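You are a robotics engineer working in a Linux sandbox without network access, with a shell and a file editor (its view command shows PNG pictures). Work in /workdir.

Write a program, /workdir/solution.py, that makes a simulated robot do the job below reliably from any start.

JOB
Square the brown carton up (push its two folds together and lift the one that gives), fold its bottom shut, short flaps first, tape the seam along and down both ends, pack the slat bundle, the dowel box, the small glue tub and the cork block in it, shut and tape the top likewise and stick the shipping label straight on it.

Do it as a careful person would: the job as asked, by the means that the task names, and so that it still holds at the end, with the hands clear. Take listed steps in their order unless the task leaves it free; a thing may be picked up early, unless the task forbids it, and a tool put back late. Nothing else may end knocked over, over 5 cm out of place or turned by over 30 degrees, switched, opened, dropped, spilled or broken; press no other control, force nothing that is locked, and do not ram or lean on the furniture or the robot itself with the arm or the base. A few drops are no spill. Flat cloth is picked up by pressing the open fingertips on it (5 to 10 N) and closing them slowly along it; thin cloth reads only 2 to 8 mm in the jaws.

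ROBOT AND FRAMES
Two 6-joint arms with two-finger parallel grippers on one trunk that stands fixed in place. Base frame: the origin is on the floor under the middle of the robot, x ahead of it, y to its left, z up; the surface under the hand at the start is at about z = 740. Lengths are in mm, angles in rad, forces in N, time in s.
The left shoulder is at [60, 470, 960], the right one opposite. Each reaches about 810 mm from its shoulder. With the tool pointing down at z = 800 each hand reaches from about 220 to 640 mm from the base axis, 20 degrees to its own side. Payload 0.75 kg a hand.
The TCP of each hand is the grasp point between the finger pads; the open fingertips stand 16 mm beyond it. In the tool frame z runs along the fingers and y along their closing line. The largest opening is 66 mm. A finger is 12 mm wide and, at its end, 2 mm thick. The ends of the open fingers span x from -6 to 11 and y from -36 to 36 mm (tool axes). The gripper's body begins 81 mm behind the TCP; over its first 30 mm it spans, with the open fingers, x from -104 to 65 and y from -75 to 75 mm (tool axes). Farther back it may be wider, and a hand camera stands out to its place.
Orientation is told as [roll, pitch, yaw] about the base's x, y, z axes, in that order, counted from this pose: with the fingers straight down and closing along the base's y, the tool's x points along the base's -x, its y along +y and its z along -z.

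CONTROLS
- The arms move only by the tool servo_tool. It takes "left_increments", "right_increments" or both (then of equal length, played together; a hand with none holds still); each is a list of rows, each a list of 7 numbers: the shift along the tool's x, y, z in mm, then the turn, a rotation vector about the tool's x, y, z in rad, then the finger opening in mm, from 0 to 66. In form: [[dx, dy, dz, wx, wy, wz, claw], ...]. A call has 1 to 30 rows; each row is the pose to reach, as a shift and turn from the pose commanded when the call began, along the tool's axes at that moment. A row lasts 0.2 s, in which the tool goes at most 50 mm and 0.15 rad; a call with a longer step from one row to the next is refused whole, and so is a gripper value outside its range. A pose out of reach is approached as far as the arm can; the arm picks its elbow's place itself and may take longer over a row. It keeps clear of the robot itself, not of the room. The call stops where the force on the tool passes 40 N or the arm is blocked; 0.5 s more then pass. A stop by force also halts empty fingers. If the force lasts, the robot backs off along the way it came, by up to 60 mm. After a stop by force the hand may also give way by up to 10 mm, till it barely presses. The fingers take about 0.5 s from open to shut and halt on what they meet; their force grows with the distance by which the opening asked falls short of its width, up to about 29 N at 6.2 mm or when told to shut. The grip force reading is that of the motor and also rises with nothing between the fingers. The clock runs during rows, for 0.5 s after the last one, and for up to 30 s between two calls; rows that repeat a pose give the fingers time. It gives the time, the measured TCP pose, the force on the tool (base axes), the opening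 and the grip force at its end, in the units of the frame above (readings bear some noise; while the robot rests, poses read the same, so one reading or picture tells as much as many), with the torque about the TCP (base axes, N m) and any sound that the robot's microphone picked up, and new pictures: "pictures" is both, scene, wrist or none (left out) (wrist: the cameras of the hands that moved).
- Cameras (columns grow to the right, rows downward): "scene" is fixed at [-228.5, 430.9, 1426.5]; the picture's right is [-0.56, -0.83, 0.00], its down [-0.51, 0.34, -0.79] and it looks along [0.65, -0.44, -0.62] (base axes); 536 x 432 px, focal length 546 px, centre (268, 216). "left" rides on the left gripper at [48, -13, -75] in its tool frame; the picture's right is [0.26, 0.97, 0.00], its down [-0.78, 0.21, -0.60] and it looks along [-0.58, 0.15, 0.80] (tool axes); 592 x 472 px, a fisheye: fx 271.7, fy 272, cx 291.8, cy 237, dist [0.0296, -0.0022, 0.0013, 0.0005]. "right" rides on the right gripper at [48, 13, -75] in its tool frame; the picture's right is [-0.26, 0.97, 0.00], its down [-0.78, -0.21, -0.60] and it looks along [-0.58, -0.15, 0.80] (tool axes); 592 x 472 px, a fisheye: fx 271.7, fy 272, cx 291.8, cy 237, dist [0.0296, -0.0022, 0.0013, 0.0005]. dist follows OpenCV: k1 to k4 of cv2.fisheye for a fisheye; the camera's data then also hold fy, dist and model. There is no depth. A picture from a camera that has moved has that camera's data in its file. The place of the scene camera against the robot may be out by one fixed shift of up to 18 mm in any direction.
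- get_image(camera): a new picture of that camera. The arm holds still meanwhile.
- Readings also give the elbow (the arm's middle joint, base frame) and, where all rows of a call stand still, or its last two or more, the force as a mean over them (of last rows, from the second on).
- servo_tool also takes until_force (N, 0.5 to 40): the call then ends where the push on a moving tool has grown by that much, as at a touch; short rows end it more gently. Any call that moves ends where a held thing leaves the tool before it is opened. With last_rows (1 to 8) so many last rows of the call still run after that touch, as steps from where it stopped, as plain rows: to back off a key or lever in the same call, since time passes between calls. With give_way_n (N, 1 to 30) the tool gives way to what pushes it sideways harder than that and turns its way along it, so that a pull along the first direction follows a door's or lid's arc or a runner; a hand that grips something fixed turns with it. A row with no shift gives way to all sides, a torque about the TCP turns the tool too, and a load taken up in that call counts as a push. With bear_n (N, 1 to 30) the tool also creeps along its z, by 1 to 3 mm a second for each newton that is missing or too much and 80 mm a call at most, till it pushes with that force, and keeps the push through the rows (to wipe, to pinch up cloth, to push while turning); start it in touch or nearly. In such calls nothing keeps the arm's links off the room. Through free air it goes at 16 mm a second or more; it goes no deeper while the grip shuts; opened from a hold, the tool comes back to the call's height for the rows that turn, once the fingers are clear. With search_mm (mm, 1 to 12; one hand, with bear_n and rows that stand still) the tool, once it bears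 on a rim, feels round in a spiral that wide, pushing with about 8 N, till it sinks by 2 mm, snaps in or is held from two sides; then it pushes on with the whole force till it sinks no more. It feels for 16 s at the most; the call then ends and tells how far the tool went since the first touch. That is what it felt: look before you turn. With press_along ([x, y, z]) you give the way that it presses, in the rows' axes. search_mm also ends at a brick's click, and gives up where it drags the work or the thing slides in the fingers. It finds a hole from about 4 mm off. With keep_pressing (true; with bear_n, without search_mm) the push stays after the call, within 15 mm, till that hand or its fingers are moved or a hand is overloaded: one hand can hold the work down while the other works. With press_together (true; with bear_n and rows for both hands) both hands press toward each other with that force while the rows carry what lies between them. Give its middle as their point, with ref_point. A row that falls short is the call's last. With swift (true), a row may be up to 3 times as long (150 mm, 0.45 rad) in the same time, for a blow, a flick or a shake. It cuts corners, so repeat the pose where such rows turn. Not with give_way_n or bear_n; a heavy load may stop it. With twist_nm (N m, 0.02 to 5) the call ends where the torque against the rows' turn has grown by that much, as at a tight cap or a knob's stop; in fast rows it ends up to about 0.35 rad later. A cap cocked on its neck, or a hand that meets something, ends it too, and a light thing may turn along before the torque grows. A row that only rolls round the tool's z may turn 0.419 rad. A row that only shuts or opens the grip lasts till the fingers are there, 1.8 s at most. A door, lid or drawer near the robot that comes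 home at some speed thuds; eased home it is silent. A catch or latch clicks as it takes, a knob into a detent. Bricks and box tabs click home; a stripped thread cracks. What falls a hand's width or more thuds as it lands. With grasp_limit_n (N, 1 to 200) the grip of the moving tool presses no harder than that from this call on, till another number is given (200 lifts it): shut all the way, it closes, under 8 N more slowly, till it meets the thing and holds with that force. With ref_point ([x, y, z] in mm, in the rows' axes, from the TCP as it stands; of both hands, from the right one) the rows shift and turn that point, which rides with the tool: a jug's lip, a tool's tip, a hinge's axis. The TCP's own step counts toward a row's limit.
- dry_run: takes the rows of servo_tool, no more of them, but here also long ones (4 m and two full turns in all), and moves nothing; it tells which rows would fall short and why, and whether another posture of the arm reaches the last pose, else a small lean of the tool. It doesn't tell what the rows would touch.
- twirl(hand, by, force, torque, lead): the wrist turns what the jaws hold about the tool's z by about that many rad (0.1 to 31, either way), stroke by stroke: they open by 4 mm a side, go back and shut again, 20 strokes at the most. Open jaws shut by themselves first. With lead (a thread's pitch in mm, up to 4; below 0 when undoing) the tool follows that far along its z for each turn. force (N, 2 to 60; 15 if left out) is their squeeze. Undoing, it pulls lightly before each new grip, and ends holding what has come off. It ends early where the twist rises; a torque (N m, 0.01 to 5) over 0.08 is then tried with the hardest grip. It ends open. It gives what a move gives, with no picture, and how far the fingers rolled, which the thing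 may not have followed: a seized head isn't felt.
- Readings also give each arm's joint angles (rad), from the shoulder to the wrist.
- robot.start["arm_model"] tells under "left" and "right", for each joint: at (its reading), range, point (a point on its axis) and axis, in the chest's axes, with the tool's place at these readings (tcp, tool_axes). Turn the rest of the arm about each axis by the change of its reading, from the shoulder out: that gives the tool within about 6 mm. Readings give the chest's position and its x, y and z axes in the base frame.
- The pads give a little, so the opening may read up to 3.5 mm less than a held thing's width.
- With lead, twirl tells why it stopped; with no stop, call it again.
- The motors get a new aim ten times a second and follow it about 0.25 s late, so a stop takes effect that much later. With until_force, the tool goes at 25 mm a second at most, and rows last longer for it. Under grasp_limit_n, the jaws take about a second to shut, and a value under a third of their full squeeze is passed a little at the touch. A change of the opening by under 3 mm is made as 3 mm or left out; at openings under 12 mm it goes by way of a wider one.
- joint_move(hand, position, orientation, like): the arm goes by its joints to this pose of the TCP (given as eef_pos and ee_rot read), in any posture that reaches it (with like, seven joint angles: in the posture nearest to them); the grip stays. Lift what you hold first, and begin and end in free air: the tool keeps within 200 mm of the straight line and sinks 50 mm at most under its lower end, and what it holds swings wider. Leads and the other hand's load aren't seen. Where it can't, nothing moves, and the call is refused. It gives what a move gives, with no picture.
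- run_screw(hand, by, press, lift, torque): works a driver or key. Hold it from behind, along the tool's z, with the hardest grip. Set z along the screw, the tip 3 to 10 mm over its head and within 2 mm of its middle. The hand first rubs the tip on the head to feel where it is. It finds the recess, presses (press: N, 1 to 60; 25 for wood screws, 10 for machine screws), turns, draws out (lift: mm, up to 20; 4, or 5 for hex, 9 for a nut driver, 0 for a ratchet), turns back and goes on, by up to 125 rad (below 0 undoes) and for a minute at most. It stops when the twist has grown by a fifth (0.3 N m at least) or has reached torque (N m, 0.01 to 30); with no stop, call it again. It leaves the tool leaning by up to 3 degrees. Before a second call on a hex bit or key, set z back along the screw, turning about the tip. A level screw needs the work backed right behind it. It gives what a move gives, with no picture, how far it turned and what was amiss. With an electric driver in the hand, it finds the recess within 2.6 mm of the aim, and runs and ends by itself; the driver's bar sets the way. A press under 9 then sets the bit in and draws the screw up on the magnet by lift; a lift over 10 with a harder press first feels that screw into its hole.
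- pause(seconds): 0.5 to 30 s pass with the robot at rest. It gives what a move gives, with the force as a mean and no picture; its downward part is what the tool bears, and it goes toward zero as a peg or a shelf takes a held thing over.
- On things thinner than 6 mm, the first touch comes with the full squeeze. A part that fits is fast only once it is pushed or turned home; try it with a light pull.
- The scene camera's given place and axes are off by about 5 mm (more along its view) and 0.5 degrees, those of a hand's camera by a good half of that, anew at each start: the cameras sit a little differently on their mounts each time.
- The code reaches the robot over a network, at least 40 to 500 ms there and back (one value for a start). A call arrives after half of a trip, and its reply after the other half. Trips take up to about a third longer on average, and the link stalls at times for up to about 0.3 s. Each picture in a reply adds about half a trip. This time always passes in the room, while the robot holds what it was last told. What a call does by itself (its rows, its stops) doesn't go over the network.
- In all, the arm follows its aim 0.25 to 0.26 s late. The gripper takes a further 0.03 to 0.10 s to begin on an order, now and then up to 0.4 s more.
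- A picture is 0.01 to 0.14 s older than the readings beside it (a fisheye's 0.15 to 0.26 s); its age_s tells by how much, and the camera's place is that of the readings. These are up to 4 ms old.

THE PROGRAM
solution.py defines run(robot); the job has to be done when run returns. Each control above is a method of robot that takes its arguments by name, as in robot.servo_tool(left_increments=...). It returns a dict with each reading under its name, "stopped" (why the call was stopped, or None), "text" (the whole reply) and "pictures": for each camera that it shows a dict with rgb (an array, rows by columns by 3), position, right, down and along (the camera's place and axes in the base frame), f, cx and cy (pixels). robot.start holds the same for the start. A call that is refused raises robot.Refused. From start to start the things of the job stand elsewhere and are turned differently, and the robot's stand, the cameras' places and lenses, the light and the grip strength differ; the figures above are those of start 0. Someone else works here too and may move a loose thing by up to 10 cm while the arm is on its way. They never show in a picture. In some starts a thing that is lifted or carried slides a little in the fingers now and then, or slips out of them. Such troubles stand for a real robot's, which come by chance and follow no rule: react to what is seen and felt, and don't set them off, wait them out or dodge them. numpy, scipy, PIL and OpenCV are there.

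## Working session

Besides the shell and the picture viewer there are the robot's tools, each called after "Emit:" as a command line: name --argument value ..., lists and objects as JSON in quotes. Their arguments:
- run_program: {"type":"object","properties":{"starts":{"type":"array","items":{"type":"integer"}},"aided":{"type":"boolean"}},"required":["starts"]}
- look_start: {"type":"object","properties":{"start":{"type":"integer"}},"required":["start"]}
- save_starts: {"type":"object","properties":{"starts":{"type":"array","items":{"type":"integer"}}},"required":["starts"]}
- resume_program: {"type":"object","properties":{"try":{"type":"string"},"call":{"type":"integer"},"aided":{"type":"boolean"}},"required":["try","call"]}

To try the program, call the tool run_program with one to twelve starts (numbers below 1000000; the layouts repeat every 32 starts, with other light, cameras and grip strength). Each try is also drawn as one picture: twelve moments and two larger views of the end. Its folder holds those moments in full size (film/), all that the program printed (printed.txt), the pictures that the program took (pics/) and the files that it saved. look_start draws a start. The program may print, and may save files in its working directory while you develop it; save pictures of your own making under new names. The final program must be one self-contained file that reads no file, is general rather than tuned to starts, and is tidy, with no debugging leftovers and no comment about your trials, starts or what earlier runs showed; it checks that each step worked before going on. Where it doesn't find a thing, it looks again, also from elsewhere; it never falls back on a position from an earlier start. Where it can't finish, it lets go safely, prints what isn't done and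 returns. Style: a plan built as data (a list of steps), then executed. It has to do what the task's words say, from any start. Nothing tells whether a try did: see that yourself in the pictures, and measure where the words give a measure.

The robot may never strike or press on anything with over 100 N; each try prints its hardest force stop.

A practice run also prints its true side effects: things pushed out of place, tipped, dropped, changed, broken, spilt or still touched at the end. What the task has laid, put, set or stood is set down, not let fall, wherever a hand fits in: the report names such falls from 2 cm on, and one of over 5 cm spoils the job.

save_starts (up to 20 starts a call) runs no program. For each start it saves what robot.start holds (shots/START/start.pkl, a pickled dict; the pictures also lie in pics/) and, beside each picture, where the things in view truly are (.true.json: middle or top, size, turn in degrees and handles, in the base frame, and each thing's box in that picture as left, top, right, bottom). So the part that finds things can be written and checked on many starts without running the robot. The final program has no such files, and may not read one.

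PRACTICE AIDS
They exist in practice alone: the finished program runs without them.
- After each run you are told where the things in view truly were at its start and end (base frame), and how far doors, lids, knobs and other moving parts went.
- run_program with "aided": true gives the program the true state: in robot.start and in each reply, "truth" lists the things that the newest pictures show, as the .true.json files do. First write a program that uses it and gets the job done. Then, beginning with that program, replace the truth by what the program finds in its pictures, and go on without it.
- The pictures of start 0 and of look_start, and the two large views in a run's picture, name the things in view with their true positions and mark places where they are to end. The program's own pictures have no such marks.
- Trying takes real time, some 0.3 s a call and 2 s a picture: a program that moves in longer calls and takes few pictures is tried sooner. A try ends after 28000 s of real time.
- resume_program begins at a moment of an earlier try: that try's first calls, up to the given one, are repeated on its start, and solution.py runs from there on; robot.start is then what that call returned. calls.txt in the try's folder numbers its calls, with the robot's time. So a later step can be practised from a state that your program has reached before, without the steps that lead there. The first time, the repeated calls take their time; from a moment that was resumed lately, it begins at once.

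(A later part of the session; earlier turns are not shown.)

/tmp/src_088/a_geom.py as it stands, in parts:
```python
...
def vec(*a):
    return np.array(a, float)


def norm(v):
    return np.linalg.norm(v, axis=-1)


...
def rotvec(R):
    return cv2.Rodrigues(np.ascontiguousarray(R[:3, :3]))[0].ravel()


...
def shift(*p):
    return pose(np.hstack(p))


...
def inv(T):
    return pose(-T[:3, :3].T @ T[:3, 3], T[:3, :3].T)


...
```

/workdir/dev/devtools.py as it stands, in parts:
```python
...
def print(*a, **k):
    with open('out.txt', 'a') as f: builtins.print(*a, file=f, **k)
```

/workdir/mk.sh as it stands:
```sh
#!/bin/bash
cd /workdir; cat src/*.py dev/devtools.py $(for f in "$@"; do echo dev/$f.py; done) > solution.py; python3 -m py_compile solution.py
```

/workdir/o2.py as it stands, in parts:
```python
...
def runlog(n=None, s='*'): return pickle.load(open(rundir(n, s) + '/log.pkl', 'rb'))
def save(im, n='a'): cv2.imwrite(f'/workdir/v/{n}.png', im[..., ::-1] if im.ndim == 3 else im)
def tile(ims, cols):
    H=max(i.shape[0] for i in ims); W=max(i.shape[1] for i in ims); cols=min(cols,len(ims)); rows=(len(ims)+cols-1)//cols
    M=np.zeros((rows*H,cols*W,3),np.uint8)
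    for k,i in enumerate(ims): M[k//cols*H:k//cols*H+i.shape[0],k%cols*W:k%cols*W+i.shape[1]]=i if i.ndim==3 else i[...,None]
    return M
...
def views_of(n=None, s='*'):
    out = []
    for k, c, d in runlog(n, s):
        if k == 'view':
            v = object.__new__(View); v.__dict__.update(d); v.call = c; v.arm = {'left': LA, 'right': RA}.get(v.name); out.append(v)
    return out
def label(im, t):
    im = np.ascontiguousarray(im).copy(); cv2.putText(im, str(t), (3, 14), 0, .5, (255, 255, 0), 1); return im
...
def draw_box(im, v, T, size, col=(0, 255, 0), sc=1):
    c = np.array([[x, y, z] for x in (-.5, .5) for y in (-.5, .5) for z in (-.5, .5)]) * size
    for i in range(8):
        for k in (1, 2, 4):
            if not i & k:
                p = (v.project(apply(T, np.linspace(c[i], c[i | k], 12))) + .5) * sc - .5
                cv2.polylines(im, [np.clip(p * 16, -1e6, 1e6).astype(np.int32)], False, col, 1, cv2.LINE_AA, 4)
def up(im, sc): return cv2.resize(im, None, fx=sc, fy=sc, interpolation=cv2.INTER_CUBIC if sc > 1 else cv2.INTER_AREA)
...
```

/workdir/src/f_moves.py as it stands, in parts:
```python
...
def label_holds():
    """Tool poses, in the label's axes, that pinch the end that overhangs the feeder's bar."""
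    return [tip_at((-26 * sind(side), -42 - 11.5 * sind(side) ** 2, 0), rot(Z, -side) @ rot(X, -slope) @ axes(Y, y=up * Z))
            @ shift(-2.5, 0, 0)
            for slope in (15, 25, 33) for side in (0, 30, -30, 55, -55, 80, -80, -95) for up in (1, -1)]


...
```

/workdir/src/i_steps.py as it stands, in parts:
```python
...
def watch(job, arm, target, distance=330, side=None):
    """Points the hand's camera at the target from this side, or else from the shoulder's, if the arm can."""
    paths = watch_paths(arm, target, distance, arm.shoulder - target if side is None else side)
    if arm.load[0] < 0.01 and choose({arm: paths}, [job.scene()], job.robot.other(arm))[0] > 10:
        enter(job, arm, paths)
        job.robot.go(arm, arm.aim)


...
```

```bash
cd /workdir && awk '/CK 9.9/{f=1} f' runs/089_start38/out.txt | cut -c1-220; grep -h "left the tool" runs/08[3-9]_*/out.txt | wc -l; for d in runs/085_* runs/089_*; do echo $d $(grep -B1 "left the tool" $d/out.txt | grep -v '^--' | cut -c1-40 | tr '\n' ';'); done | cut -c1-400
```

```text
CK 9.9 check_tape call 690 t=1403
CK 10.0 park call 692 t=1414
  L#694 feeder 38 0.47 483 -366 815 y-117 e -1 -1 0 y0
  pick 10.0 r0
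  L#700 feeder 34 0.49 482 -367 815 y-118 e -2 -2 0 y-1
  pick 20.0 r0
  feeder [0.] [0.]
CK 10.1 take_label call 710 t=1450
  pick 20.0 l0
  pick 13.6 r0
  C#718 173 0.57 393 -40 789 y-30 c91 [90 90 89 90] e2.0
  label 0.72 2 -1 7 -4 3 0
  pick 19.7 l4
CK 10.2 tack_label call 732 t=1487
  pick 20.0 r0
  pick 18.9 l13
  P label True 54 -69 46 yaw 88 tilt 0
  C#751 -156 0.24 366 -67 788 y-30 c85 [88 90 90 90] TRUE 420 -99 787 y-31 c90 [90 90 90 90] 90 90 90 90 a1
Trying to press the label on: the carton is not where it should be.
  pick 20.0 l0
  pick 20.0 r0
  C#769 224 0.59 420 -99 789 y-31 c90 [94 104 87 98] TRUE 420 -98 787 y-31 c90 [90 90 90 90] 90 90 90 90 a0
  L#772 feeder -10 0.28 507 -407 813 y-26 e 102 -281 -22 y-84
  L#772 gun 175 0.79 687 -240 767 y-3
CK 11.-1 start_afresh call 772 t=1590
  pick 20.0 r0
  pick 3.2 l22
  P label True 2 -31 46 yaw 89 tilt 0
  C#790 138 0.60 420 -100 788 y-31 c91 [87 90 89 90] e1.0
  label 0.74 -4 2 0 0 1 0
CK 11.0 press_label call 793 t=1654
CK 12.0 park call 795 t=1665
  L#797 gun 66 0.70 686 -240 768 y-3
  pick 19.3 r4
  C#802 177 0.63 420 -100 788 y-31 c90 [88 90 90 90] e1.3
  C#807 165 0.58 500 27 788 y-33 c90 [93 90 89 90] e0.7
  L#809 gun 56 0.73 683 -238 769 y-1 e -1 2 0 y2
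  pick 7.2 r0
  L#817 gun 147 0.82 685 -240 768 y-3 e 1 -1 -1 y0
  grip gun 21.6 32.6 [ 0.7  0.1 -0.3]
  pick 10.0 r0
  G#828 gun 100 0.74 d 0 2 -2 r [2.1 2.5 0.8] w21.6 true -1 1 -1
  down 0 0 0 | -1 3 3
  L#838 gun 140 0.80 456 -186 769 y10 e -1 0 0 y0
CK 12.1 return_gun call 838 t=1728
CK 12.2 park call 840 t=1738
ALL DONE 236
14
runs/085_start0
runs/085_start15 pick 19.5 r1; ! 152 stopped in row 1 (left hand): th;
runs/085_start5
runs/085_start8 C#130 174 0.66 397 -64 864 y-34 c88 [3; ! 131 stopped in row 11 (left hand): t;
runs/085_start9 pick 19.5 r1; ! 178 stopped in row 1 (left hand): th; C#514 221 0.71 390 -57 789 y-35 c93 [0; ! 517 stopped in row 6 (left hand): th;
runs/089_start32
runs/089_start33 grip gun 21.8 25.7 [0.1 2. 0.6]; ! 59 stopped in row 6 (right hand): th;
runs/089_start34 C#175 267 0.69 391 -63 864 y-35 c88 [-; ! 178 stopped in row 4 (left hand): th;
runs/089_start35 label 0.37 -62 -36 -3 -1 -2 -4; ! 666 stopped in row 7 (right hand): t;Trying to stick the label on: stopped in;
runs/089_start36 G#263 gun 107 0.76 d 2 1 -5 r [-0.2 4; ! 264 stopped in row 9 (right hand): t;Trying to shut and tape the bottom: stop;
runs/089_start37
runs/089_start38 C#197 133 0.64 389 -64 863 y-34 c88 [3; ! 198 stopped in row 11 (left hand): t; C#572 80 0.61 389 -52 789 y-38 c92 [31; ! 573 stopped in row 10 (left hand): t;
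runs/089_start39 C#162 235 0.70 394 -63 863 y-33 c88 [3; ! 163 stopped in row 11 (left hand): t;
```

```bash
cd /workdir && rm -f v/a.png && cat > /tmp/a.py <<'E'
from o2 import *
ims=[]
for s,cs in ((35,[647,648,655,656,657,663,664,665]),(38,[710,717,722,723,724])):
    vs=views_of(89,s); print([ (v.call,v.name[0]) for v in vs if cs[0]-15<v.call<cs[-1]+30])
    ims+=[label(up(v.rgb,.6),f'{s}:{v.call}{v.name}') for v in vs if v.call in cs]
save(tile(ims,4))
E
./py /tmp/a.py
```

```text
[(634, 's'), (635, 'r'), (647, 's'), (648, 'r'), (655, 's'), (656, 'l'), (657, 'r'), (662, 's'), (663, 'l'), (664, 'r'), (683, 's'), (684, 'l'), (685, 'r')]
[(699, 's'), (700, 'r'), (709, 's'), (710, 'r'), (716, 's'), (717, 'l'), (718, 'r'), (724, 's'), (725, 'l'), (726, 'r'), (748, 'l'), (749, 's'), (750, 'l'), (751, 'r')]
```

View /workdir/v/a.png

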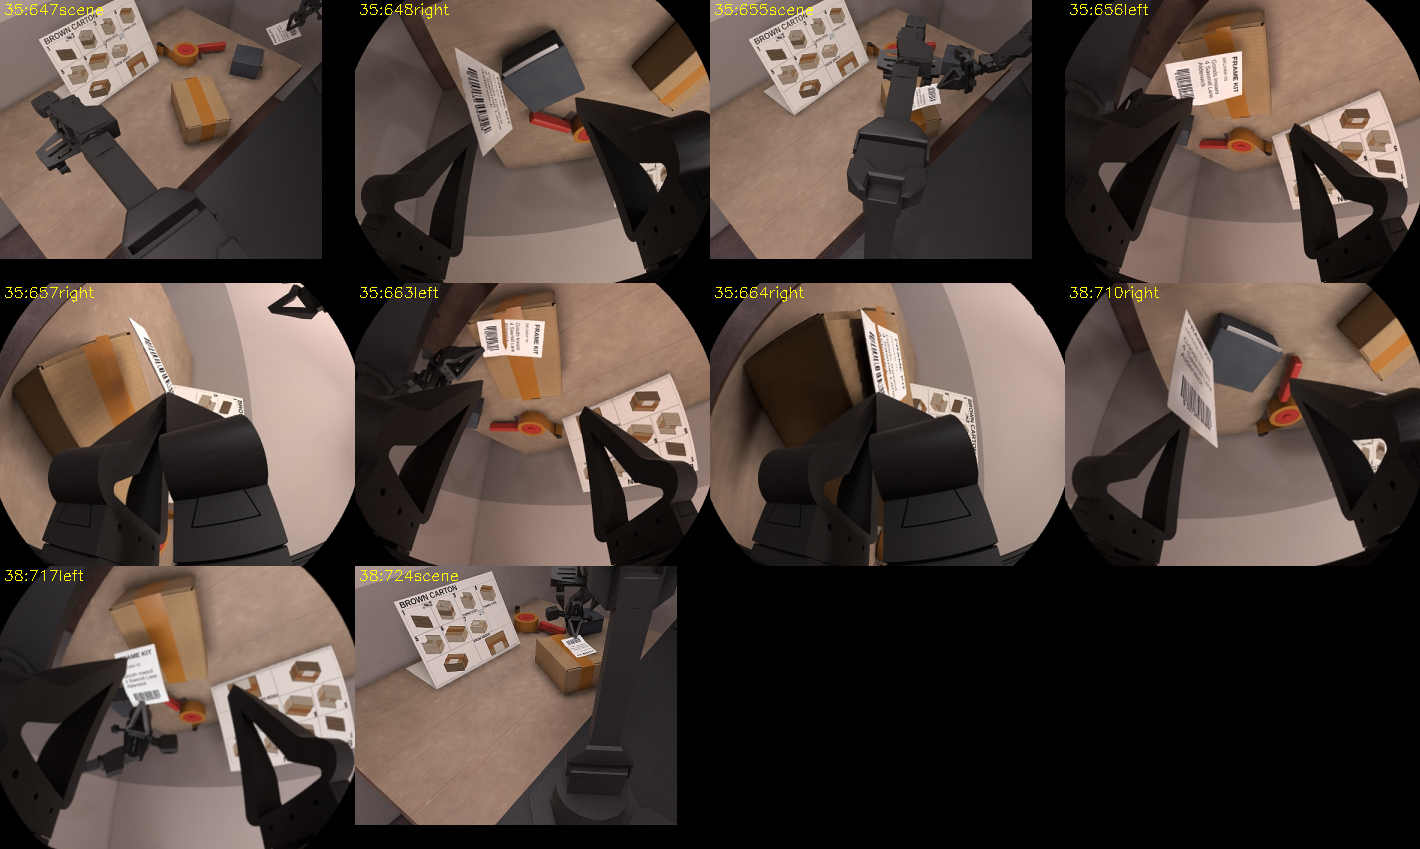

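```bash
cd /workdir && cat > pl.py <<'E'
"""pl.py RUN START FIRST LAST : logged ends of plays"""
from o2 import *
run, s, a, b = map(int, sys.argv[1:5])
I = lambda a: ' '.join(str(int(round(x))) for x in np.ravel(a))
for k, n, d in runlog(run, s):
    if k == 'play' and a <= n <= b:
        print(n, *[f"{h[0]}({len(v['rows'])}) {I(v['aim'][:3,3])} err {I((v['now']-v['aim'])[:3,3])} r {I(np.degrees(rotvec(v['now']@inv(v['aim']))))} F {I(v['force'])} w{v['width']:.1f} |" for h, v in d.items()])
E
./py pl.py 89 38 700 748; echo; ./py pl.py 89 35 636 682; rm -f v/a.png; cat > /tmp/a.py <<'E'
from o2 import *
ims=[]
hold=label_holds()[6]
for v in views_of(89,35):
    if v.call in (635,647,648,656,663,664):
        im=up(v.rgb,1.0).copy(); T=v.hands['right'][0]
        draw_box(im,v,T@inv(hold),vec(76,114,0)); draw_box(im,v,T@shift(0,0,-10),vec(12,2,52),(255,0,255))
        ims.append(label(up(im,.8),f'{v.call}{v.name}'))
save(tile(ims,3))
E
./py /tmp/a.py
```

```text
701 r(3) 417 -289 820 err 0 1 0 r 0 0 0 F -3 -4 2 w25.6 |
702 r(6) 438 -323 820 err -1 0 -1 r 0 1 0 F 4 4 -6 w25.6 |
703 r(6) 438 -323 820 err 0 -1 7 r 0 0 -1 F -2 3 4 w0.4 |
704 r(17) 438 -323 910 err -1 -2 0 r 0 0 0 F 4 4 -4 w0.2 |
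705 r(1) 438 -323 910 err -1 -2 0 r 0 0 0 F -1 -1 0 w66.0 |
706 r(30) 418 -412 983 err 1 1 1 r 0 0 0 F 1 0 -2 w66.0 |
707 r(8) 401 -399 995 err 1 0 0 r 0 0 0 F 5 1 1 w66.0 |
708 r(1) 401 -399 995 err 1 0 0 r 0 0 0 F 4 1 2 w66.0 |
711 l(12) 324 88 1051 err -1 1 1 r 0 0 0 F -4 5 -2 w65.8 |
712 l(1) 324 88 1051 err 0 1 1 r 0 0 0 F -3 6 -2 w65.8 |
713 r(1) 401 -399 995 err 1 -1 0 r 0 0 0 F 5 0 0 w0.2 |
714 r(8) 438 -254 1003 err 0 1 2 r 0 -1 0 F -5 -1 0 w0.2 |
715 r(8) 417 -115 936 err 0 0 1 r 1 -1 0 F -7 -3 2 w0.2 |
719 r(18) 417 -115 846 err 2 2 3 r 1 -1 0 F -8 -3 4 w0.2 |
720 r(2) 417 -115 846 err 2 2 3 r 1 -1 0 F 8 4 5 w0.0 |
721 r(2) 417 -115 846 err 2 1 3 r 1 0 0 F 7 6 7 w0.0 |
722 r(2) 417 -115 846 err 1 0 4 r 0 0 0 F 5 5 10 w0.0 |
723 r(2) 417 -115 846 err 1 0 3 r 0 0 0 F -1 3 12 w0.0 |
727 l(1) 324 88 1051 err 0 -1 3 r 0 0 0 F -2 1 0 w22.4 |
728 l(8) 357 -58 867 err -1 0 1 r 0 0 0 F -6 13 -1 w22.4 |
729 l(12) 357 -58 854 err 0 1 -2 r 0 0 0 F 6 -9 10 w22.4 |
730 r(4) 418 -115 851 err -1 1 3 r 0 -1 0 F 7 5 3 w11.2 |
731 r(7) 437 -150 851 err -8 7 0 r 0 0 2 F -8 2 11 w10.8 |
732 l(8) 357 -58 867 err -1 1 0 r 0 0 0 F 1 -2 -3 w22.4 |
733 r(1) 437 -150 851 err 1 4 24 r 2 0 1 F -9 -3 28 w61.6 |
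734 r(11) 503 -296 971 err -1 -9 -10 r -2 1 0 F 8 1 1 w65.6 |
735 r(10) 289 -199 1114 err 3 -4 -6 r -2 0 -1 F 3 4 3 w65.6 |
736 r(2) 289 -199 1114 err 0 0 0 r 0 0 0 F -1 1 -3 w65.6 |
737 r(1) 289 -199 1114 err 0 0 0 r 0 0 0 F -1 1 -1 w65.6 |
738 l(3) 325 -90 912 err -3 -1 -2 r 0 0 0 F 4 -14 0 w22.4 |
739 l(4) 344 -29 867 err 0 0 -2 r 0 0 0 F 4 -8 -1 w22.4 |
746 l(187) 402 -105 867 err 2 -1 0 r 0 0 0 F 2 -6 -4 w22.4 |
747 l(6) 376 -90 919 err -1 1 -2 r 0 0 0 F 6 -13 0 w22.4 |

636 r(3) 387 -518 820 err 1 1 0 r 0 0 0 F -5 4 3 w25.6 |
637 r(2) 387 -518 820 err 0 1 0 r 0 0 0 F 6 -2 -5 w25.6 |
638 r(6) 366 -484 820 err -2 0 -1 r 0 0 0 F 6 -3 -5 w25.6 |
639 r(2) 366 -484 820 err 2 -1 0 r 0 0 0 F -2 2 -2 w25.6 |
640 r(2) 366 -484 820 err -1 -1 0 r 0 0 0 F 4 -2 -4 w25.6 |
641 r(6) 366 -484 820 err -1 -1 2 r 0 0 0 F 5 -2 0 w0.0 |
642 r(17) 366 -483 910 err -1 -1 -1 r 0 1 0 F 5 -3 -4 w0.0 |
643 r(1) 366 -483 910 err -1 -1 -1 r 0 1 0 F 0 0 0 w65.9 |
644 r(6) 383 -515 969 err -2 -1 0 r 0 1 0 F 0 0 -4 w65.9 |
645 r(16) 310 -450 995 err -1 -1 -2 r 0 1 0 F 4 -1 2 w65.9 |
646 r(1) 310 -450 995 err -1 -1 -2 r 0 0 0 F 4 -1 3 w65.9 |
649 l(13) 325 71 1049 err -2 -1 0 r 0 0 0 F -5 7 -2 w65.9 |
650 l(1) 325 71 1049 err -2 -2 0 r 0 0 0 F -4 5 -3 w65.9 |
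651 r(1) 310 -450 995 err -1 0 -1 r 0 0 0 F 4 1 2 w0.0 |
652 r(7) 364 -290 916 err -3 0 -1 r 0 0 0 F 1 0 4 w0.0 |
654 r(8) 308 -92 935 err -1 -2 0 r 0 0 0 F 1 1 4 w0.0 |
658 r(18) 307 -92 846 err 2 -2 1 r 0 0 -1 F -3 -5 6 w0.0 |
659 r(2) 307 -92 846 err 2 0 1 r 0 0 0 F -2 -5 6 w0.0 |
660 r(2) 307 -92 846 err 1 0 1 r 0 0 0 F 3 3 -3 w0.0 |
661 r(2) 307 -92 846 err 0 0 1 r 0 0 0 F 5 3 -3 w0.0 |
669 l(1) 324 67 1051 err 0 0 -1 r 0 0 0 F -2 3 -2 w65.9 | r(1) 303 -168 846 err 0 0 0 r 0 0 0 F 1 1 -1 w0.0 |
670 l(3) 324 67 1051 err 0 0 -1 r 0 0 0 F -2 3 -2 w65.9 |
671 l(6) 314 84 1097 err -1 0 -2 r 0 0 0 F 0 0 -4 w65.9 |
672 l(8) 314 84 1177 err 1 1 0 r 0 0 0 F -6 7 -8 w65.9 |
673 r(8) 303 -168 926 err -1 0 -2 r 0 0 0 F -1 0 -4 w0.0 |
674 l(13) 373 423 1020 err 2 -1 -2 r 0 0 0 F 7 -2 2 w65.9 |
675 r(9) 453 -262 980 err 1 -1 -1 r 0 0 0 F 0 -1 -4 w0.0 |
677 r(7) 373 -423 1020 err 2 0 0 r 0 0 0 F 0 0 -4 w0.0 |
678 l(13) 325 71 1050 err -2 0 -1 r 0 0 0 F -5 7 -3 w65.9 |
679 l(1) 325 71 1050 err -1 -1 -1 r 0 0 0 F -4 7 -3 w65.9 |
680 r(1) 373 -423 1020 err 2 0 3 r 0 0 0 F 3 1 -1 w65.9 |
681 r(9) 311 -179 1050 err 0 0 -1 r 0 0 0 F -4 -4 -2 w65.9 |
682 r(1) 311 -179 1050 err 0 0 0 r 0 0 0 F -4 -3 -2 w65.9 |
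```

View /workdir/v/a.png

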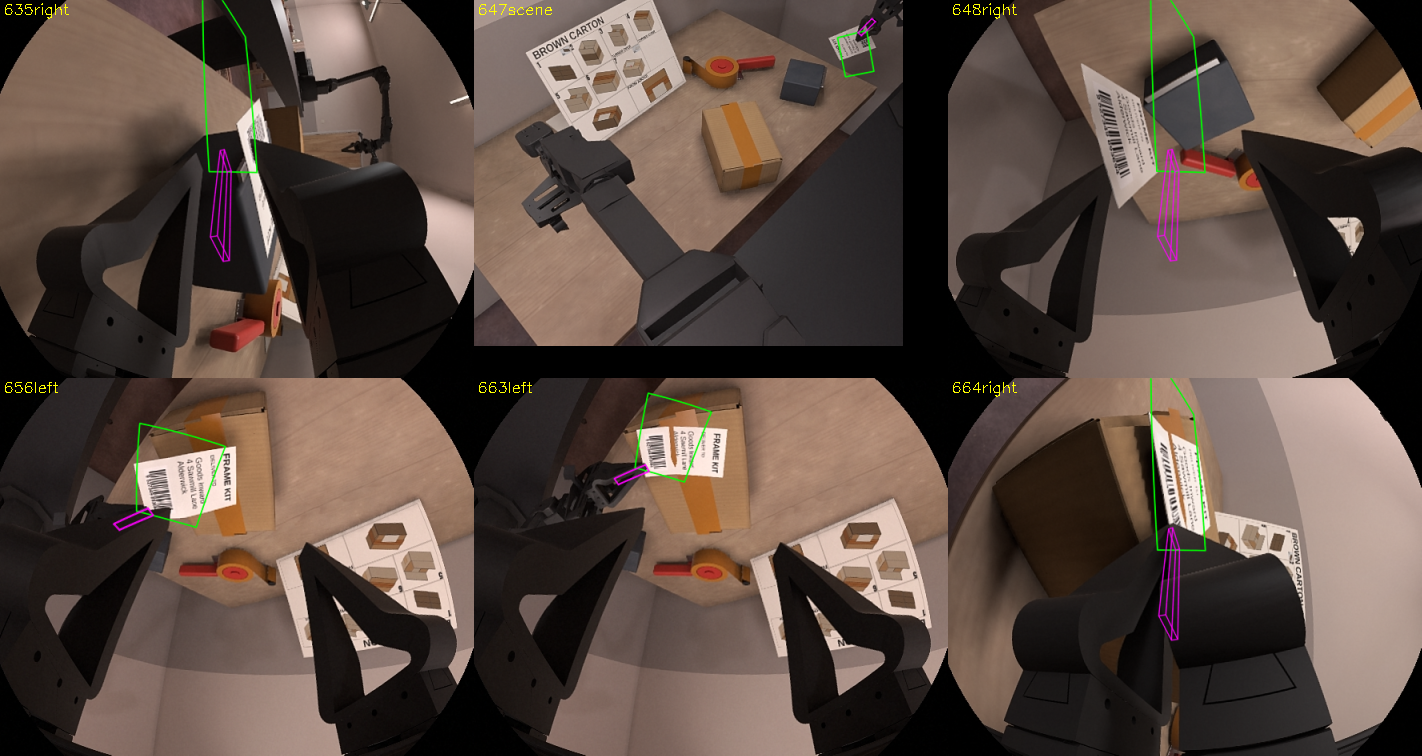

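```bash
cd /workdir
./py pl.py 89 36 261 268; echo;  ./py pl.py 89 36 337 345; sed -n 338,346p runs/089_start36/calls.txt; cat > /tmp/a.py <<'E'
from o2 import *
for k, n, d in runlog(89, 36):
    if k == 'play' and 338 <= n <= 344 and 'right' in d:
        v=d['right']; print(n, v['q0'], v['rows'][-1], v['q'], v['trim'])
E
./py /tmp/a.py; grep -A8 'C#336' runs/089_start36/out.txt; ls runs/089_start36 | grep -v ck_; tail -5 runs/089_start36/printed.txt
```

```text
261 r(27) 440 -318 882 err -1 -1 0 r 0 0 0 F 6 6 -7 w21.7 |
266 r(4) 440 -315 808 err 0 0 0 r 0 0 0 F 1 -1 0 w65.8 |
268 l(1) 439 33 973 err 0 0 1 r 0 0 0 F 2 -1 0 w0.0 | r(1) 440 -315 808 err 0 0 0 r 0 0 0 F 0 0 -1 w65.8 |

337 l(12) 414 -2 927 err 0 0 -1 r 0 0 0 F 6 -5 12 w0.0 |
338 r(22) 562 -430 1081 err -10 -2 -23 r -1 5 -1 F 0 0 -9 w21.7 |
339 r(10) 565 -179 1030 err -9 -1 -17 r -3 2 2 F -10 -3 -7 w21.7 |
340 r(2) 565 -179 1030 err 3 -3 -7 r 0 1 -1 F -1 0 -7 w21.7 |
341 r(2) 565 -179 1030 err 0 2 -1 r 0 0 0 F 9 2 -4 w21.7 |
342 r(11) 559 -176 1030 err 1 4 35 r 3 -3 -1 F 9 2 -3 w21.7 |
344 l(6) 414 -2 927 err 0 0 -1 r 0 0 0 F 0 0 4 w0.0 | r(6) 560 -172 1066 err -1 1 -1 r 0 0 0 F 0 -1 -4 w21.7 |
345 l(3) 414 -2 927 err 0 0 -1 r 0 0 0 F -2 3 3 w31.9 |
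338 704.8 s servo_tool
339 707.5 s servo_tool
340 708.8 s servo_tool
341 709.9 s servo_tool
342 712.8 s servo_tool
343 714.0 s joint_move
344 716.1 s servo_tool
345 717.6 s servo_tool
346 719.5 s servo_tool
338 [ 0.47  0.07  2.4  -1.74  0.32 -1.05] [ 0.13  0.02  1.68 -0.22  0.67 -0.87] [ 0.14  0.04  1.7  -0.23  0.72 -0.85] [ 0.   -0.02 -0.01 -0.01  0.02  0.01]
339 [ 0.13  0.02  1.68 -0.22  0.67 -0.87] [ 0.34  0.42  1.28  0.69  0.95 -0.86] [ 0.35  0.44  1.29  0.64  0.99 -0.85] [ 0.   -0.02 -0.01 -0.01  0.02  0.01]
340 [ 0.34  0.42  1.28  0.69  0.95 -0.86] [ 0.34  0.42  1.28  0.69  0.95 -0.86] [ 0.34  0.44  1.28  0.69  0.95 -0.86] [-0.01 -0.03 -0.02  0.04 -0.02 -0.  ]
341 [ 0.34  0.42  1.28  0.69  0.95 -0.86] [ 0.34  0.42  1.28  0.69  0.95 -0.86] [ 0.34  0.43  1.28  0.7   0.95 -0.87] [-0.   -0.05 -0.03  0.04 -0.01 -0.  ]
342 [ 0.34  0.42  1.28  0.69  0.95 -0.86] [ 0.36  0.41  1.3   0.69  0.94 -0.85] [ 0.36  0.37  1.28  0.72  0.93 -0.85] [-0.   -0.05 -0.03  0.04 -0.01 -0.  ]
344 [ 0.36  0.37  1.28  0.72  0.93 -0.85] [ 0.36  0.37  1.28  0.72  0.93 -0.85] [ 0.36  0.37  1.29  0.72  0.93 -0.85] [0. 0. 0. 0. 0. 0.]
  C#336 234 0.63 392 -64 861 y-33 c88 [88 90 87 90] e0.5
  pick 20.0 r0
  REFUSED 342 servo_tool row 1 steps farther than a row can; nothing moved 0
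Trying to shut and tape the bottom: row 1 steps farther than a row can; nothing moved.
  pick 10.0 r0
  G#353 gun 97 0.75 d 4 1 -6 r [0.5 9.7 0.7] w21.7 true 3 0 -5
  down -5 0 -2 | 4 1 2
NOT DONE shut and tape the bottom
calls.txt
film
film.png
log.pkl
out.txt
pics
printed.txt
solution.py
```

```bash
cd /workdir && awk '/CK 1/{f=1} f' runs/089_start37/out.txt | cut -c1-220; ./py pl.py 89 37 105 140; echo; awk '/CK 1/{f=1} f' runs/089_start33/out.txt | cut -c1-220 | head -30
```

```text
CK 1.1 make_room call 104 t=220
  slide 130
  pick 14.3 l0 r6
  C#111 193 0.55 458 162 747 y-76 c2 [0 0 0 0] e1.9
  touch 1.1 4.4
  contact 0.7 19.2
  C#124 152 0.51 456 175 763 y-77 c13 [0 0 1 0] e1.5
  ! 125 stopped in row 14 (left hand): the force on the tool passed its limit at 40 N (the readings are from after the stop)
   stop #125 l [413. 352. 756.] err [ 5.5 -6.9  1.4] [0.4 0.7 1.9] F [ 2. -0.  0.] w 0.0 20.0
   stop #125 r [478.  29. 870.] err [-9.5 12.  69.4] [8.  1.7 1.2] F [-4. -7.  0.] w 65.9 1.2
Trying to square the carton up: stopped in row 14 (left hand): the force on the tool passed its limit at 40 N (the readings are from after the stop); the commanded pose is now the measured one.
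  pick 20.0 l0
  pick 20.0 r0
  C#146 325 0.57 452 172 758 y-81 c10 [0 0 1 0] e1.2
  L#149 gun 127 0.74 646 -134 770 y43
  L#149 tub 42 0.66 691 241 756 y-170 e -1 -1 -1 y-0
  L#149 feeder 16 0.49 606 -350 815 y-91 e -3 -1 0 y1
  L#149 slat 144 0.68 585 464 755 y91 e 1 0 0 y0
  L#149 cork 97 0.70 677 429 753 y-102 e 1 0 -1 y-1
  L#149 dowel 52 0.58 413 504 759 y-85 e -1 0 2 y1
CK 2.-1 start_afresh call 149 t=300
  slide 130
  pick 12.5 l0 r6
  C#155 164 0.50 452 172 758 y-81 c10 [1 0 2 0] e1.2
  ! 161 stopped in row 15 (left hand): the force on the tool passed its limit at 44 N (the readings are from after the stop)
   stop #161 l [426. 369. 756.] err [ 5.8 -2.9  1.7] [ 0.7 -0.6  0.7] F [1. 1. 1.] w 0.0 20.4
   stop #161 r [462.  39. 862.] err [-9.3 32.7 67.5] [5.9 0.4 1.1] F [ -8. -11.   1.] w 65.9 0.5
Trying to square the carton up: stopped in row 15 (left hand): the force on the tool passed its limit at 44 N (the readings are from after the stop); the commanded pose is now the measured one.
NOT DONE square the carton up
105 l(1) 373 423 1023 err -1 0 -1 r 0 0 0 F 3 0 0 w0.0 |
106 l(9) 407 359 800 err -1 0 1 r 0 0 0 F 2 -2 3 w0.0 |
107 r(1) 373 -423 1023 err 1 -6 -1 r -1 0 -1 F 5 1 1 w65.7 |
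108 r(18) 494 -1 817 err 1 0 -2 r -1 -1 0 F -8 -7 3 w65.7 |
112 l(6) 408 359 769 err -1 1 0 r 0 0 1 F -4 0 4 w0.0 | r(6) 492 -2 777 err 0 0 -1 r 0 -1 0 F 0 0 2 w65.7 |
113 l(8) 408 359 755 err -1 1 1 r 0 0 0 F -7 3 13 w0.0 | r(8) 492 -1 762 err 0 -1 5 r -1 0 0 F -10 -12 13 w65.9 |
114 r(9) 488 14 775 err 4 -4 -1 r -1 -1 0 F -8 -11 3 w65.8 |
115 r(2) 488 15 776 err 5 -4 -2 r -1 -1 0 F -7 -11 2 w65.8 |
116 r(2) 488 16 777 err 4 -3 -1 r -1 -1 0 F -8 -10 3 w65.8 |
117 r(2) 487 17 776 err 5 -4 -1 r -1 -1 -1 F -8 -11 2 w65.8 |
118 l(7) 408 359 755 err -1 1 1 r 0 0 0 F -7 9 12 w0.0 | r(7) 487 17 776 err -1 1 0 r -1 -1 0 F -6 -17 4 w65.9 |
119 r(7) 487 17 800 err -3 2 -2 r -1 -1 0 F 4 -5 -5 w65.9 |
120 l(6) 408 359 755 err -1 1 1 r 0 0 0 F -11 15 13 w0.0 | r(6) 487 17 800 err -2 5 4 r 0 -1 1 F 7 -9 -2 w65.9 |
121 l(5) 408 359 755 err -1 1 1 r 0 0 0 F -9 19 16 w0.0 | r(5) 487 17 800 err -2 5 5 r -1 -1 1 F 7 -11 -3 w65.9 |
128 l(1) 413 352 756 err 0 0 0 r 0 0 0 F 0 1 -1 w0.0 | r(1) 478 29 869 err 3 -3 -1 r 0 0 0 F 3 4 -1 w65.9 |
129 l(3) 413 352 756 err 2 -10 8 r -1 -1 -1 F -1 -5 8 w29.3 |
130 l(6) 407 378 799 err 0 1 -2 r 0 0 0 F 6 0 -5 w32.1 |
131 l(8) 407 378 879 err 0 2 -1 r 0 0 0 F -1 0 -5 w32.1 |
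132 r(3) 478 29 869 err 2 -2 -1 r 0 0 0 F 2 2 0 w65.7 |
133 r(6) 463 6 911 err 0 0 -1 r 0 0 0 F 8 10 -1 w65.7 |
134 r(8) 463 6 991 err 2 -2 -2 r -1 0 0 F 0 0 -5 w65.7 |
135 l(7) 373 423 1023 err 1 -1 -2 r 0 0 0 F 0 0 -4 w32.1 |
136 r(16) 373 -423 1023 err 1 0 0 r 0 0 0 F 6 2 2 w65.7 |
137 l(1) 373 423 1023 err 1 0 1 r 0 0 0 F 0 1 -2 w65.9 |
138 l(7) 348 272 1025 err -1 0 -1 r 0 0 0 F 4 -4 2 w65.9 |
139 l(1) 348 272 1025 err -1 0 -1 r 0 0 0 F 4 -3 2 w65.9 |
140 r(17) 391 45 1024 err -4 1 -3 r 0 0 0 F -9 -13 -5 w65.7 |

CK 1.1 make_room call 90 t=185
  slide 130
  pick 10.3 l3 r6
  C#103 131 0.50 467 61 746 y-58 c3 [0 0 0 0] e0.5
  touch 2.3 4.2
  contact 0.8 17.3
  ! 117 stopped in row 4 (right hand): the arm was blocked
   stop #117 l [364. 235. 757.] err [2.2 0.  2.7] [-0.5 -0.2  0.2] F [1. 0. 1.] w 0.0 18.8
   stop #117 r [541. -68. 799.] err [1.8 0.4 3.3] [-0.1 -0.7  0.3] F [ 1.  1. -1.] w 66.1 0.5
Trying to square the carton up: stopped in row 4 (right hand): the arm was blocked; the commanded pose is now the measured one.
  pick 20.0 l0
  pick 20.0 r0
  C#138 315 0.57 508 118 747 y-40 c1 [0 0 0 0] e0.9
  L#141 cork 96 0.70 676 230 753 y-151 e 1 1 -1 y1
  L#141 gun 88 0.77 500 -285 768 y40 e 0 1 -1 y1
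  L#141 slat 86 0.63 516 338 754 y-40 e 0 1 -1 y0
  L#141 tub 55 0.76 749 411 756 y-159 e -1 -1 -1 y-0
  L#141 feeder 45 0.55 643 -399 814 y-91 e 1 -1 -1 y-0
  L#141 dowel -4 0.00 382 454 757 y-70 e 0 1 0 y-1
CK 2.-1 start_afresh call 141 t=276
  slide 130
  pick -inf
left [-1, -1, 9, 11, 11, 9, 4, 4, 4, 4]
  ease [12, 15, 15, 15, 13, 15, 17, 20, 19, 22, 23, 23]
  dist [78, 43, 43, 45, 45, 37, 29, 21, 10, 22, 60, 51]
  ball 10 8 [462. 207. 862.  12.] [ 15.  64. -93.]
right [-99, -99, -99, -99, -99, -99, -99, -99, -99, -99]
    [None, None, None, None, None, None, None, None, None, None, None, None, None, None, None, None, None, None, None]
Trying to square the carton up: the hands cannot get there.
NOT DONE square the carton up
```

```bash
cd /workdir && for s in 32 34 35 36 38 39; do echo == $s; awk '/slide [0-9]/{f=1} /CK 2.0/{f=0} f' runs/089_start$s/out.txt | cut -c1-120 | tr '\n' ';' | sed 's/  */ /g'; echo; done; cat /tmp/mk3.sh
```

```text
== 32
 slide 130; pick 10.7 l0 r0; C#53 107 0.44 450 -30 747 y-72 c2 [0 0 0 0] e0.6; touch 0.5 1.5; contact 0.7 19.9; C#65 84 0.45 448 -19 760 y-72 c13 [1 1 0 0] e0.2; R 95 1 -2 1; -4 1 2; 463 -71 820 y-72 c93 [0 0 0 0]; C#76 243 0.55 470 -93 819 y-72 c84 [0 0 -1 0] e1.7;
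== 34
 slide 130; pick 15.1 l0 r0; C#104 107 0.42 387 23 747 y-103 c2 [0 0 0 0] e2.1; touch -0.7 0.1; contact 0.9 20.4; C#117 146 0.52 390 34 760 y-105 c11 [0 0 0 0] e2.1; R 95 2 -2 3; 1 0 1; 378 -22 819 y-103 c92 [0 0 0 0]; C#128 157 0.52 371 -42 819 y-104 c83 [0 1 0 -1] e1.8;
== 35
 slide 130; pick 15.0 l0 r3; C#79 206 0.51 396 17 747 y-116 c2 [0 0 0 0] e1.1; touch 1.1 2.7; contact 1.5 18.6; C#92 189 0.51 401 25 760 y-116 c13 [-1 0 -1 0] e1.3; R 95 4 -1 1; -1 2 -2; 377 -25 820 y-115 c95 [0 0 0 0]; C#103 368 0.62 366 -45 819 y-115 c84 [0 1 0 1] e1.5;
== 36
 slide 130; pick 14.9 l0 r0; C#76 166 0.47 403 16 747 y-94 c2 [0 0 1 0] e1.5; touch -0.1 0.5; contact 0.4 20.6; C#90 178 0.51 403 27 759 y-95 c11 [0 1 0 -1] e1.0; R 95 4 1 2; 0 0 4; 396 -33 818 y-94 c94 [0 0 0 0]; C#101 281 0.56 395 -51 818 y-94 c85 [0 0 0 0] e0.9;
== 38
 slide 130; pick 15.0 l0 r0; C#111 58 0.39 427 83 746 y-96 c3 [0 0 1 1] e0.6; touch 1.0 1.5; contact -0.6 18.5; C#127 61 0.42 427 94 760 y-96 c12 [0 -1 1 0] e1.4; R 95 4 -1 3; -1 1 3; 419 38 819 y-96 c94 [0 0 0 0]; C#138 104 0.49 414 16 819 y-96 c84 [0 -1 0 0] e1.0;
== 39
 slide 130; pick 15.0 l0 r0; C#79 118 0.44 483 51 747 y-90 c2 [0 0 -1 -1] e2.3; touch 0.3 0.7; contact 0.2 18.5; C#93 114 0.47 482 60 760 y-90 c12 [0 1 -1 0] e2.0; R 95 4 -1 1; -1 0 3; 482 5 820 y-90 c95 [0 0 0 0]; C#104 232 0.55 479 -16 818 y-90 c84 [1 -1 -1 0] e1.7;
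cd /workdir; ./mk.sh rep y3 && python3 - <<'E'
s = open('/workdir/solution.py').read()
s = s.replace("    robot.move(part(paths, 2, last), step=7, hold=2)\n", """    for k in range(2, last):
        robot.move(part(paths, k, k + 1), step=7); st('a', left, right); print(left.q); rel(job, '', right, left); robot.look(); robot.look(left)
""")
open('/workdir/solution.py', 'w').write(s)
E
```

```bash
cd /workdir && ./py pl.py 89 33 104 134; ls runs/089_start33/film; sed -n '116,120p;127p;138p' runs/089_start33/calls.txt; ls runs/089_start33/pics | tail -30 | tr '\n' ' '
```

```text
104 l(6) 362 235 768 err 1 -1 2 r 0 0 0 F -4 1 2 w0.0 | r(6) 550 -85 777 err 1 -2 -1 r 0 0 0 F -3 -2 2 w65.7 |
105 l(2) 362 235 768 err -1 0 0 r 0 0 0 F -2 0 2 w0.0 | r(2) 550 -85 777 err -1 2 0 r 0 0 0 F 8 5 -4 w65.7 |
106 r(2) 550 -85 777 err 3 0 2 r 0 0 0 F 10 7 -5 w65.7 |
107 r(2) 550 -85 777 err 0 1 1 r 0 0 0 F 5 3 -3 w65.7 |
108 r(2) 550 -85 777 err 1 1 2 r 0 0 0 F 3 3 0 w65.7 |
109 l(8) 362 235 754 err 0 1 2 r 0 0 0 F -8 6 14 w0.0 | r(8) 550 -84 762 err 2 0 5 r 1 0 0 F -7 -4 11 w65.3 |
110 r(9) 541 -71 775 err 2 -2 -2 r 0 0 0 F -9 -6 3 w65.9 |
111 r(2) 541 -70 777 err 3 -1 1 r 0 0 0 F 3 0 -4 w65.9 |
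112 r(2) 540 -69 774 err 5 -1 4 r 0 0 0 F -3 -2 2 w65.9 |
113 r(2) 539 -68 772 err 5 0 5 r 1 -1 0 F -2 -2 4 w65.9 |
114 l(7) 362 235 754 err 0 1 2 r 0 0 0 F -11 12 14 w0.0 | r(7) 539 -68 772 err 4 1 4 r 0 -1 0 F 1 -10 4 w66.1 |
115 r(7) 539 -68 796 err 1 1 1 r 0 -1 0 F 12 -1 -5 w66.1 |
116 l(6) 362 235 754 err 2 0 2 r 0 0 0 F -12 14 15 w0.0 | r(6) 539 -68 796 err 0 2 2 r 0 -1 0 F 13 -9 -3 w66.1 |
120 l(1) 364 235 757 err 0 0 0 r 0 0 0 F 0 -1 0 w0.0 | r(1) 541 -68 799 err 0 1 0 r 0 0 0 F 4 3 1 w65.7 |
121 l(3) 364 235 757 err 5 -8 9 r -1 -1 0 F 3 -4 5 w30.4 |
122 l(6) 359 263 798 err -1 0 -1 r 0 0 0 F 4 -2 -6 w32.0 |
123 l(8) 359 263 878 err 0 0 -2 r 0 0 0 F 0 -1 -5 w32.0 |
124 r(3) 541 -68 799 err 0 0 0 r 0 0 0 F 3 2 0 w65.7 |
125 r(6) 530 -90 843 err 0 0 -2 r 0 0 0 F 9 7 -4 w65.7 |
126 r(8) 530 -90 923 err 0 -1 -2 r 0 0 0 F -1 1 -4 w65.7 |
127 l(10) 493 291 1007 err -1 0 -1 r 0 0 0 F 0 1 -3 w32.0 |
129 l(18) 373 423 1020 err 0 0 -1 r 0 0 0 F 0 -2 -4 w32.0 |
130 r(13) 373 -423 1020 err 1 -1 0 r 0 0 0 F 6 2 2 w65.7 |
131 l(1) 373 423 1020 err 0 0 1 r 0 0 0 F 2 0 -1 w66.1 |
132 l(9) 374 172 1008 err -1 0 -2 r 0 0 0 F -5 5 -1 w66.1 |
133 l(1) 374 172 1008 err -1 -1 -1 r 0 0 0 F -5 4 -1 w66.1 |
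134 r(13) 389 -62 1008 err -2 1 -1 r 0 0 0 F -5 -7 -2 w65.7 |
00_0s.png
01_25s.png
02_55s.png
03_76s.png
04_109s.png
05_129s.png
06_147s.png
07_166s.png
08_197s.png
09_231s.png
10_277s.png
11_297s.png
116 238.7 s servo_tool
117 240.1 s servo_tool
118 241.1 s joint_move
119 242.1 s joint_move
120 243.0 s servo_tool
127 257.6 s servo_tool
138 277.8 s get_image
085_scene.json 085_scene.png 086_right.json 086_right.png 099_scene.json 099_scene.png 100_right.json 100_right.png 107_scene.json 107_scene.png 108_right.json 108_right.png 122_scene.json 122_scene.png 123_left.json 123_left.png 124_right.json 124_right.png 162_scene.json 162_scene.png 163_left.json 163_left.png 164_right.json 164_right.png 165_scene.json 165_scene.png 166_left.json 166_left.png 167_right.json 167_right.png 
```

View /workdir/runs/089_start33/film.png

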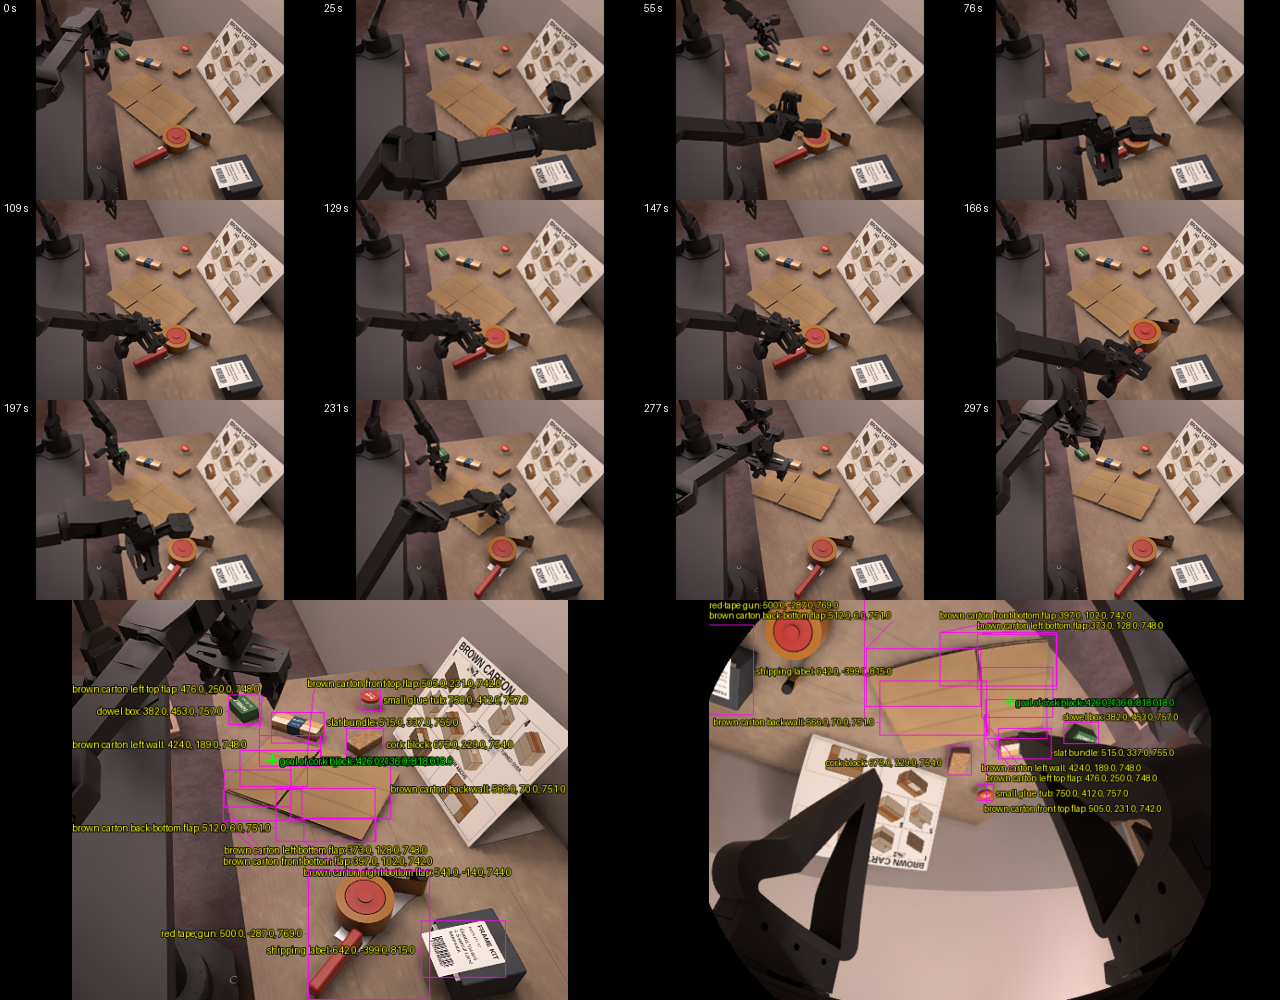

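```bash
cd /workdir && cat > /tmp/a.py <<'E'
import glob,re,json,numpy as np
N=dict(slat='slat bundle', dowel='dowel box', tub='small glue tub', cork='cork block', gun='red tape gun', feeder='shipping label')
for d in sorted(glob.glob('/workdir/runs/08[3-9]_*')):
    s=int(d.split('start')[1].split('_')[0]); th={}
    for c in ['scene','left','right']:
        for t in json.load(open(f'/workdir/shots/{s%32}/pics/000_{c}.true.json'))['things']: th.setdefault(t['name'],t)
    last={k:np.array(th[v]['centre'][:2]) for k,v in N.items() if v in th}; o=[]
    for l in open(d+'/out.txt'):
        w=l.split()
        if w and w[0]=='grip': last.pop(w[1],None)
        if w and w[0].startswith('L#') and float(w[3])>.36:
            p=np.array(w[4:6],float)
            if w[1] in last and np.linalg.norm(p-last[w[1]])>15: o.append(f"{w[0]} {w[1]} {last[w[1]]}->{p}")
            last[w[1]]=p
    print(d[14:],o)
E
python3 /tmp/a.py; for a in "32 59 62" "34 111 114" "35 86 89" "36 84 87" "38 121 124" "39 87 90"; do echo $a; ./py pl.py 89 $a | sed 's/^\([0-9]*\) l.*| r(/\1 r(/'; done
```

```text
083_start0 []
083_start15 []
083_start5 []
083_start9 ['L#362 slat [407. 242.]->[548. 235.]']
084_start10 []
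084_start15 []
084_start24 []
085_start0 []
085_start15 []
085_start5 []
085_start8 []
085_start9 []
086_start5 []
087_start0 []
088_start0 []
089_start32 []
089_start33 []
089_start34 ['L#375 dowel [339. 501.]->[355. 524.]', 'L#381 dowel [355. 524.]->[334. 504.]']
089_start35 []
089_start36 []
089_start37 []
089_start38 []
089_start39 []
32 59 62
59 r(7) 497 -173 775 err -1 2 0 r 0 0 0 F 2 -8 -3 w65.9 |
60 r(7) 497 -173 799 err -3 3 0 r 0 0 0 F 0 -9 -4 w65.9 |
61 r(6) 497 -173 799 err -2 5 2 r 0 0 1 F 8 -11 -2 w65.9 |
62 r(5) 497 -173 799 err -2 5 3 r 0 -1 1 F 7 -14 -2 w66.2 |
34 111 114
111 r(7) 353 -123 772 err -1 5 2 r 0 -1 0 F -4 -10 6 w66.1 |
112 r(7) 353 -123 796 err -2 5 2 r 0 -1 0 F 0 -5 -5 w66.1 |
113 r(6) 353 -123 796 err -2 5 2 r 0 -1 0 F 0 -10 -4 w66.1 |
114 r(5) 353 -123 796 err -2 6 3 r 0 -1 0 F -2 -12 -3 w66.1 |
35 86 89
86 r(7) 334 -118 777 err 0 1 -1 r 0 0 0 F -2 -8 -4 w65.9 |
87 r(7) 334 -118 801 err 1 1 -1 r 0 0 0 F -1 -5 -4 w65.9 |
88 r(6) 334 -118 801 err 1 3 1 r 0 0 0 F -3 -8 -3 w65.9 |
89 r(5) 334 -118 801 err 1 3 2 r 0 0 0 F -6 -13 -3 w65.9 |
36 84 87
84 r(7) 391 -134 772 err -2 4 2 r 0 0 0 F -4 -10 6 w66.0 |
85 r(7) 391 -134 796 err -3 5 1 r 0 0 0 F -1 -6 -4 w66.0 |
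86 r(6) 391 -134 796 err -4 6 2 r 0 0 1 F -1 -10 -4 w66.0 |
87 r(5) 391 -134 796 err -4 6 3 r 0 0 1 F 2 -12 -2 w66.0 |
38 121 124
121 r(7) 412 -66 772 err 0 1 1 r 0 0 0 F -1 -10 4 w66.0 |
122 r(7) 412 -66 796 err -1 3 -1 r 0 0 0 F 0 -7 -6 w66.0 |
123 r(6) 412 -66 796 err 0 4 3 r 0 0 1 F 4 -8 -2 w66.0 |
124 r(5) 412 -66 796 err -1 4 4 r 0 0 1 F 1 -13 -1 w66.0 |
39 87 90
87 r(7) 482 -100 772 err 2 1 1 r 0 0 0 F 0 -10 4 w66.1 |
88 r(7) 482 -100 796 err -1 2 0 r 0 0 0 F 1 -7 -4 w66.1 |
89 r(6) 482 -100 796 err -1 4 3 r 0 0 0 F 6 -9 -2 w66.1 |
90 r(5) 482 -100 796 err 0 4 4 r 0 0 0 F 4 -15 -2 w66.1 |
```

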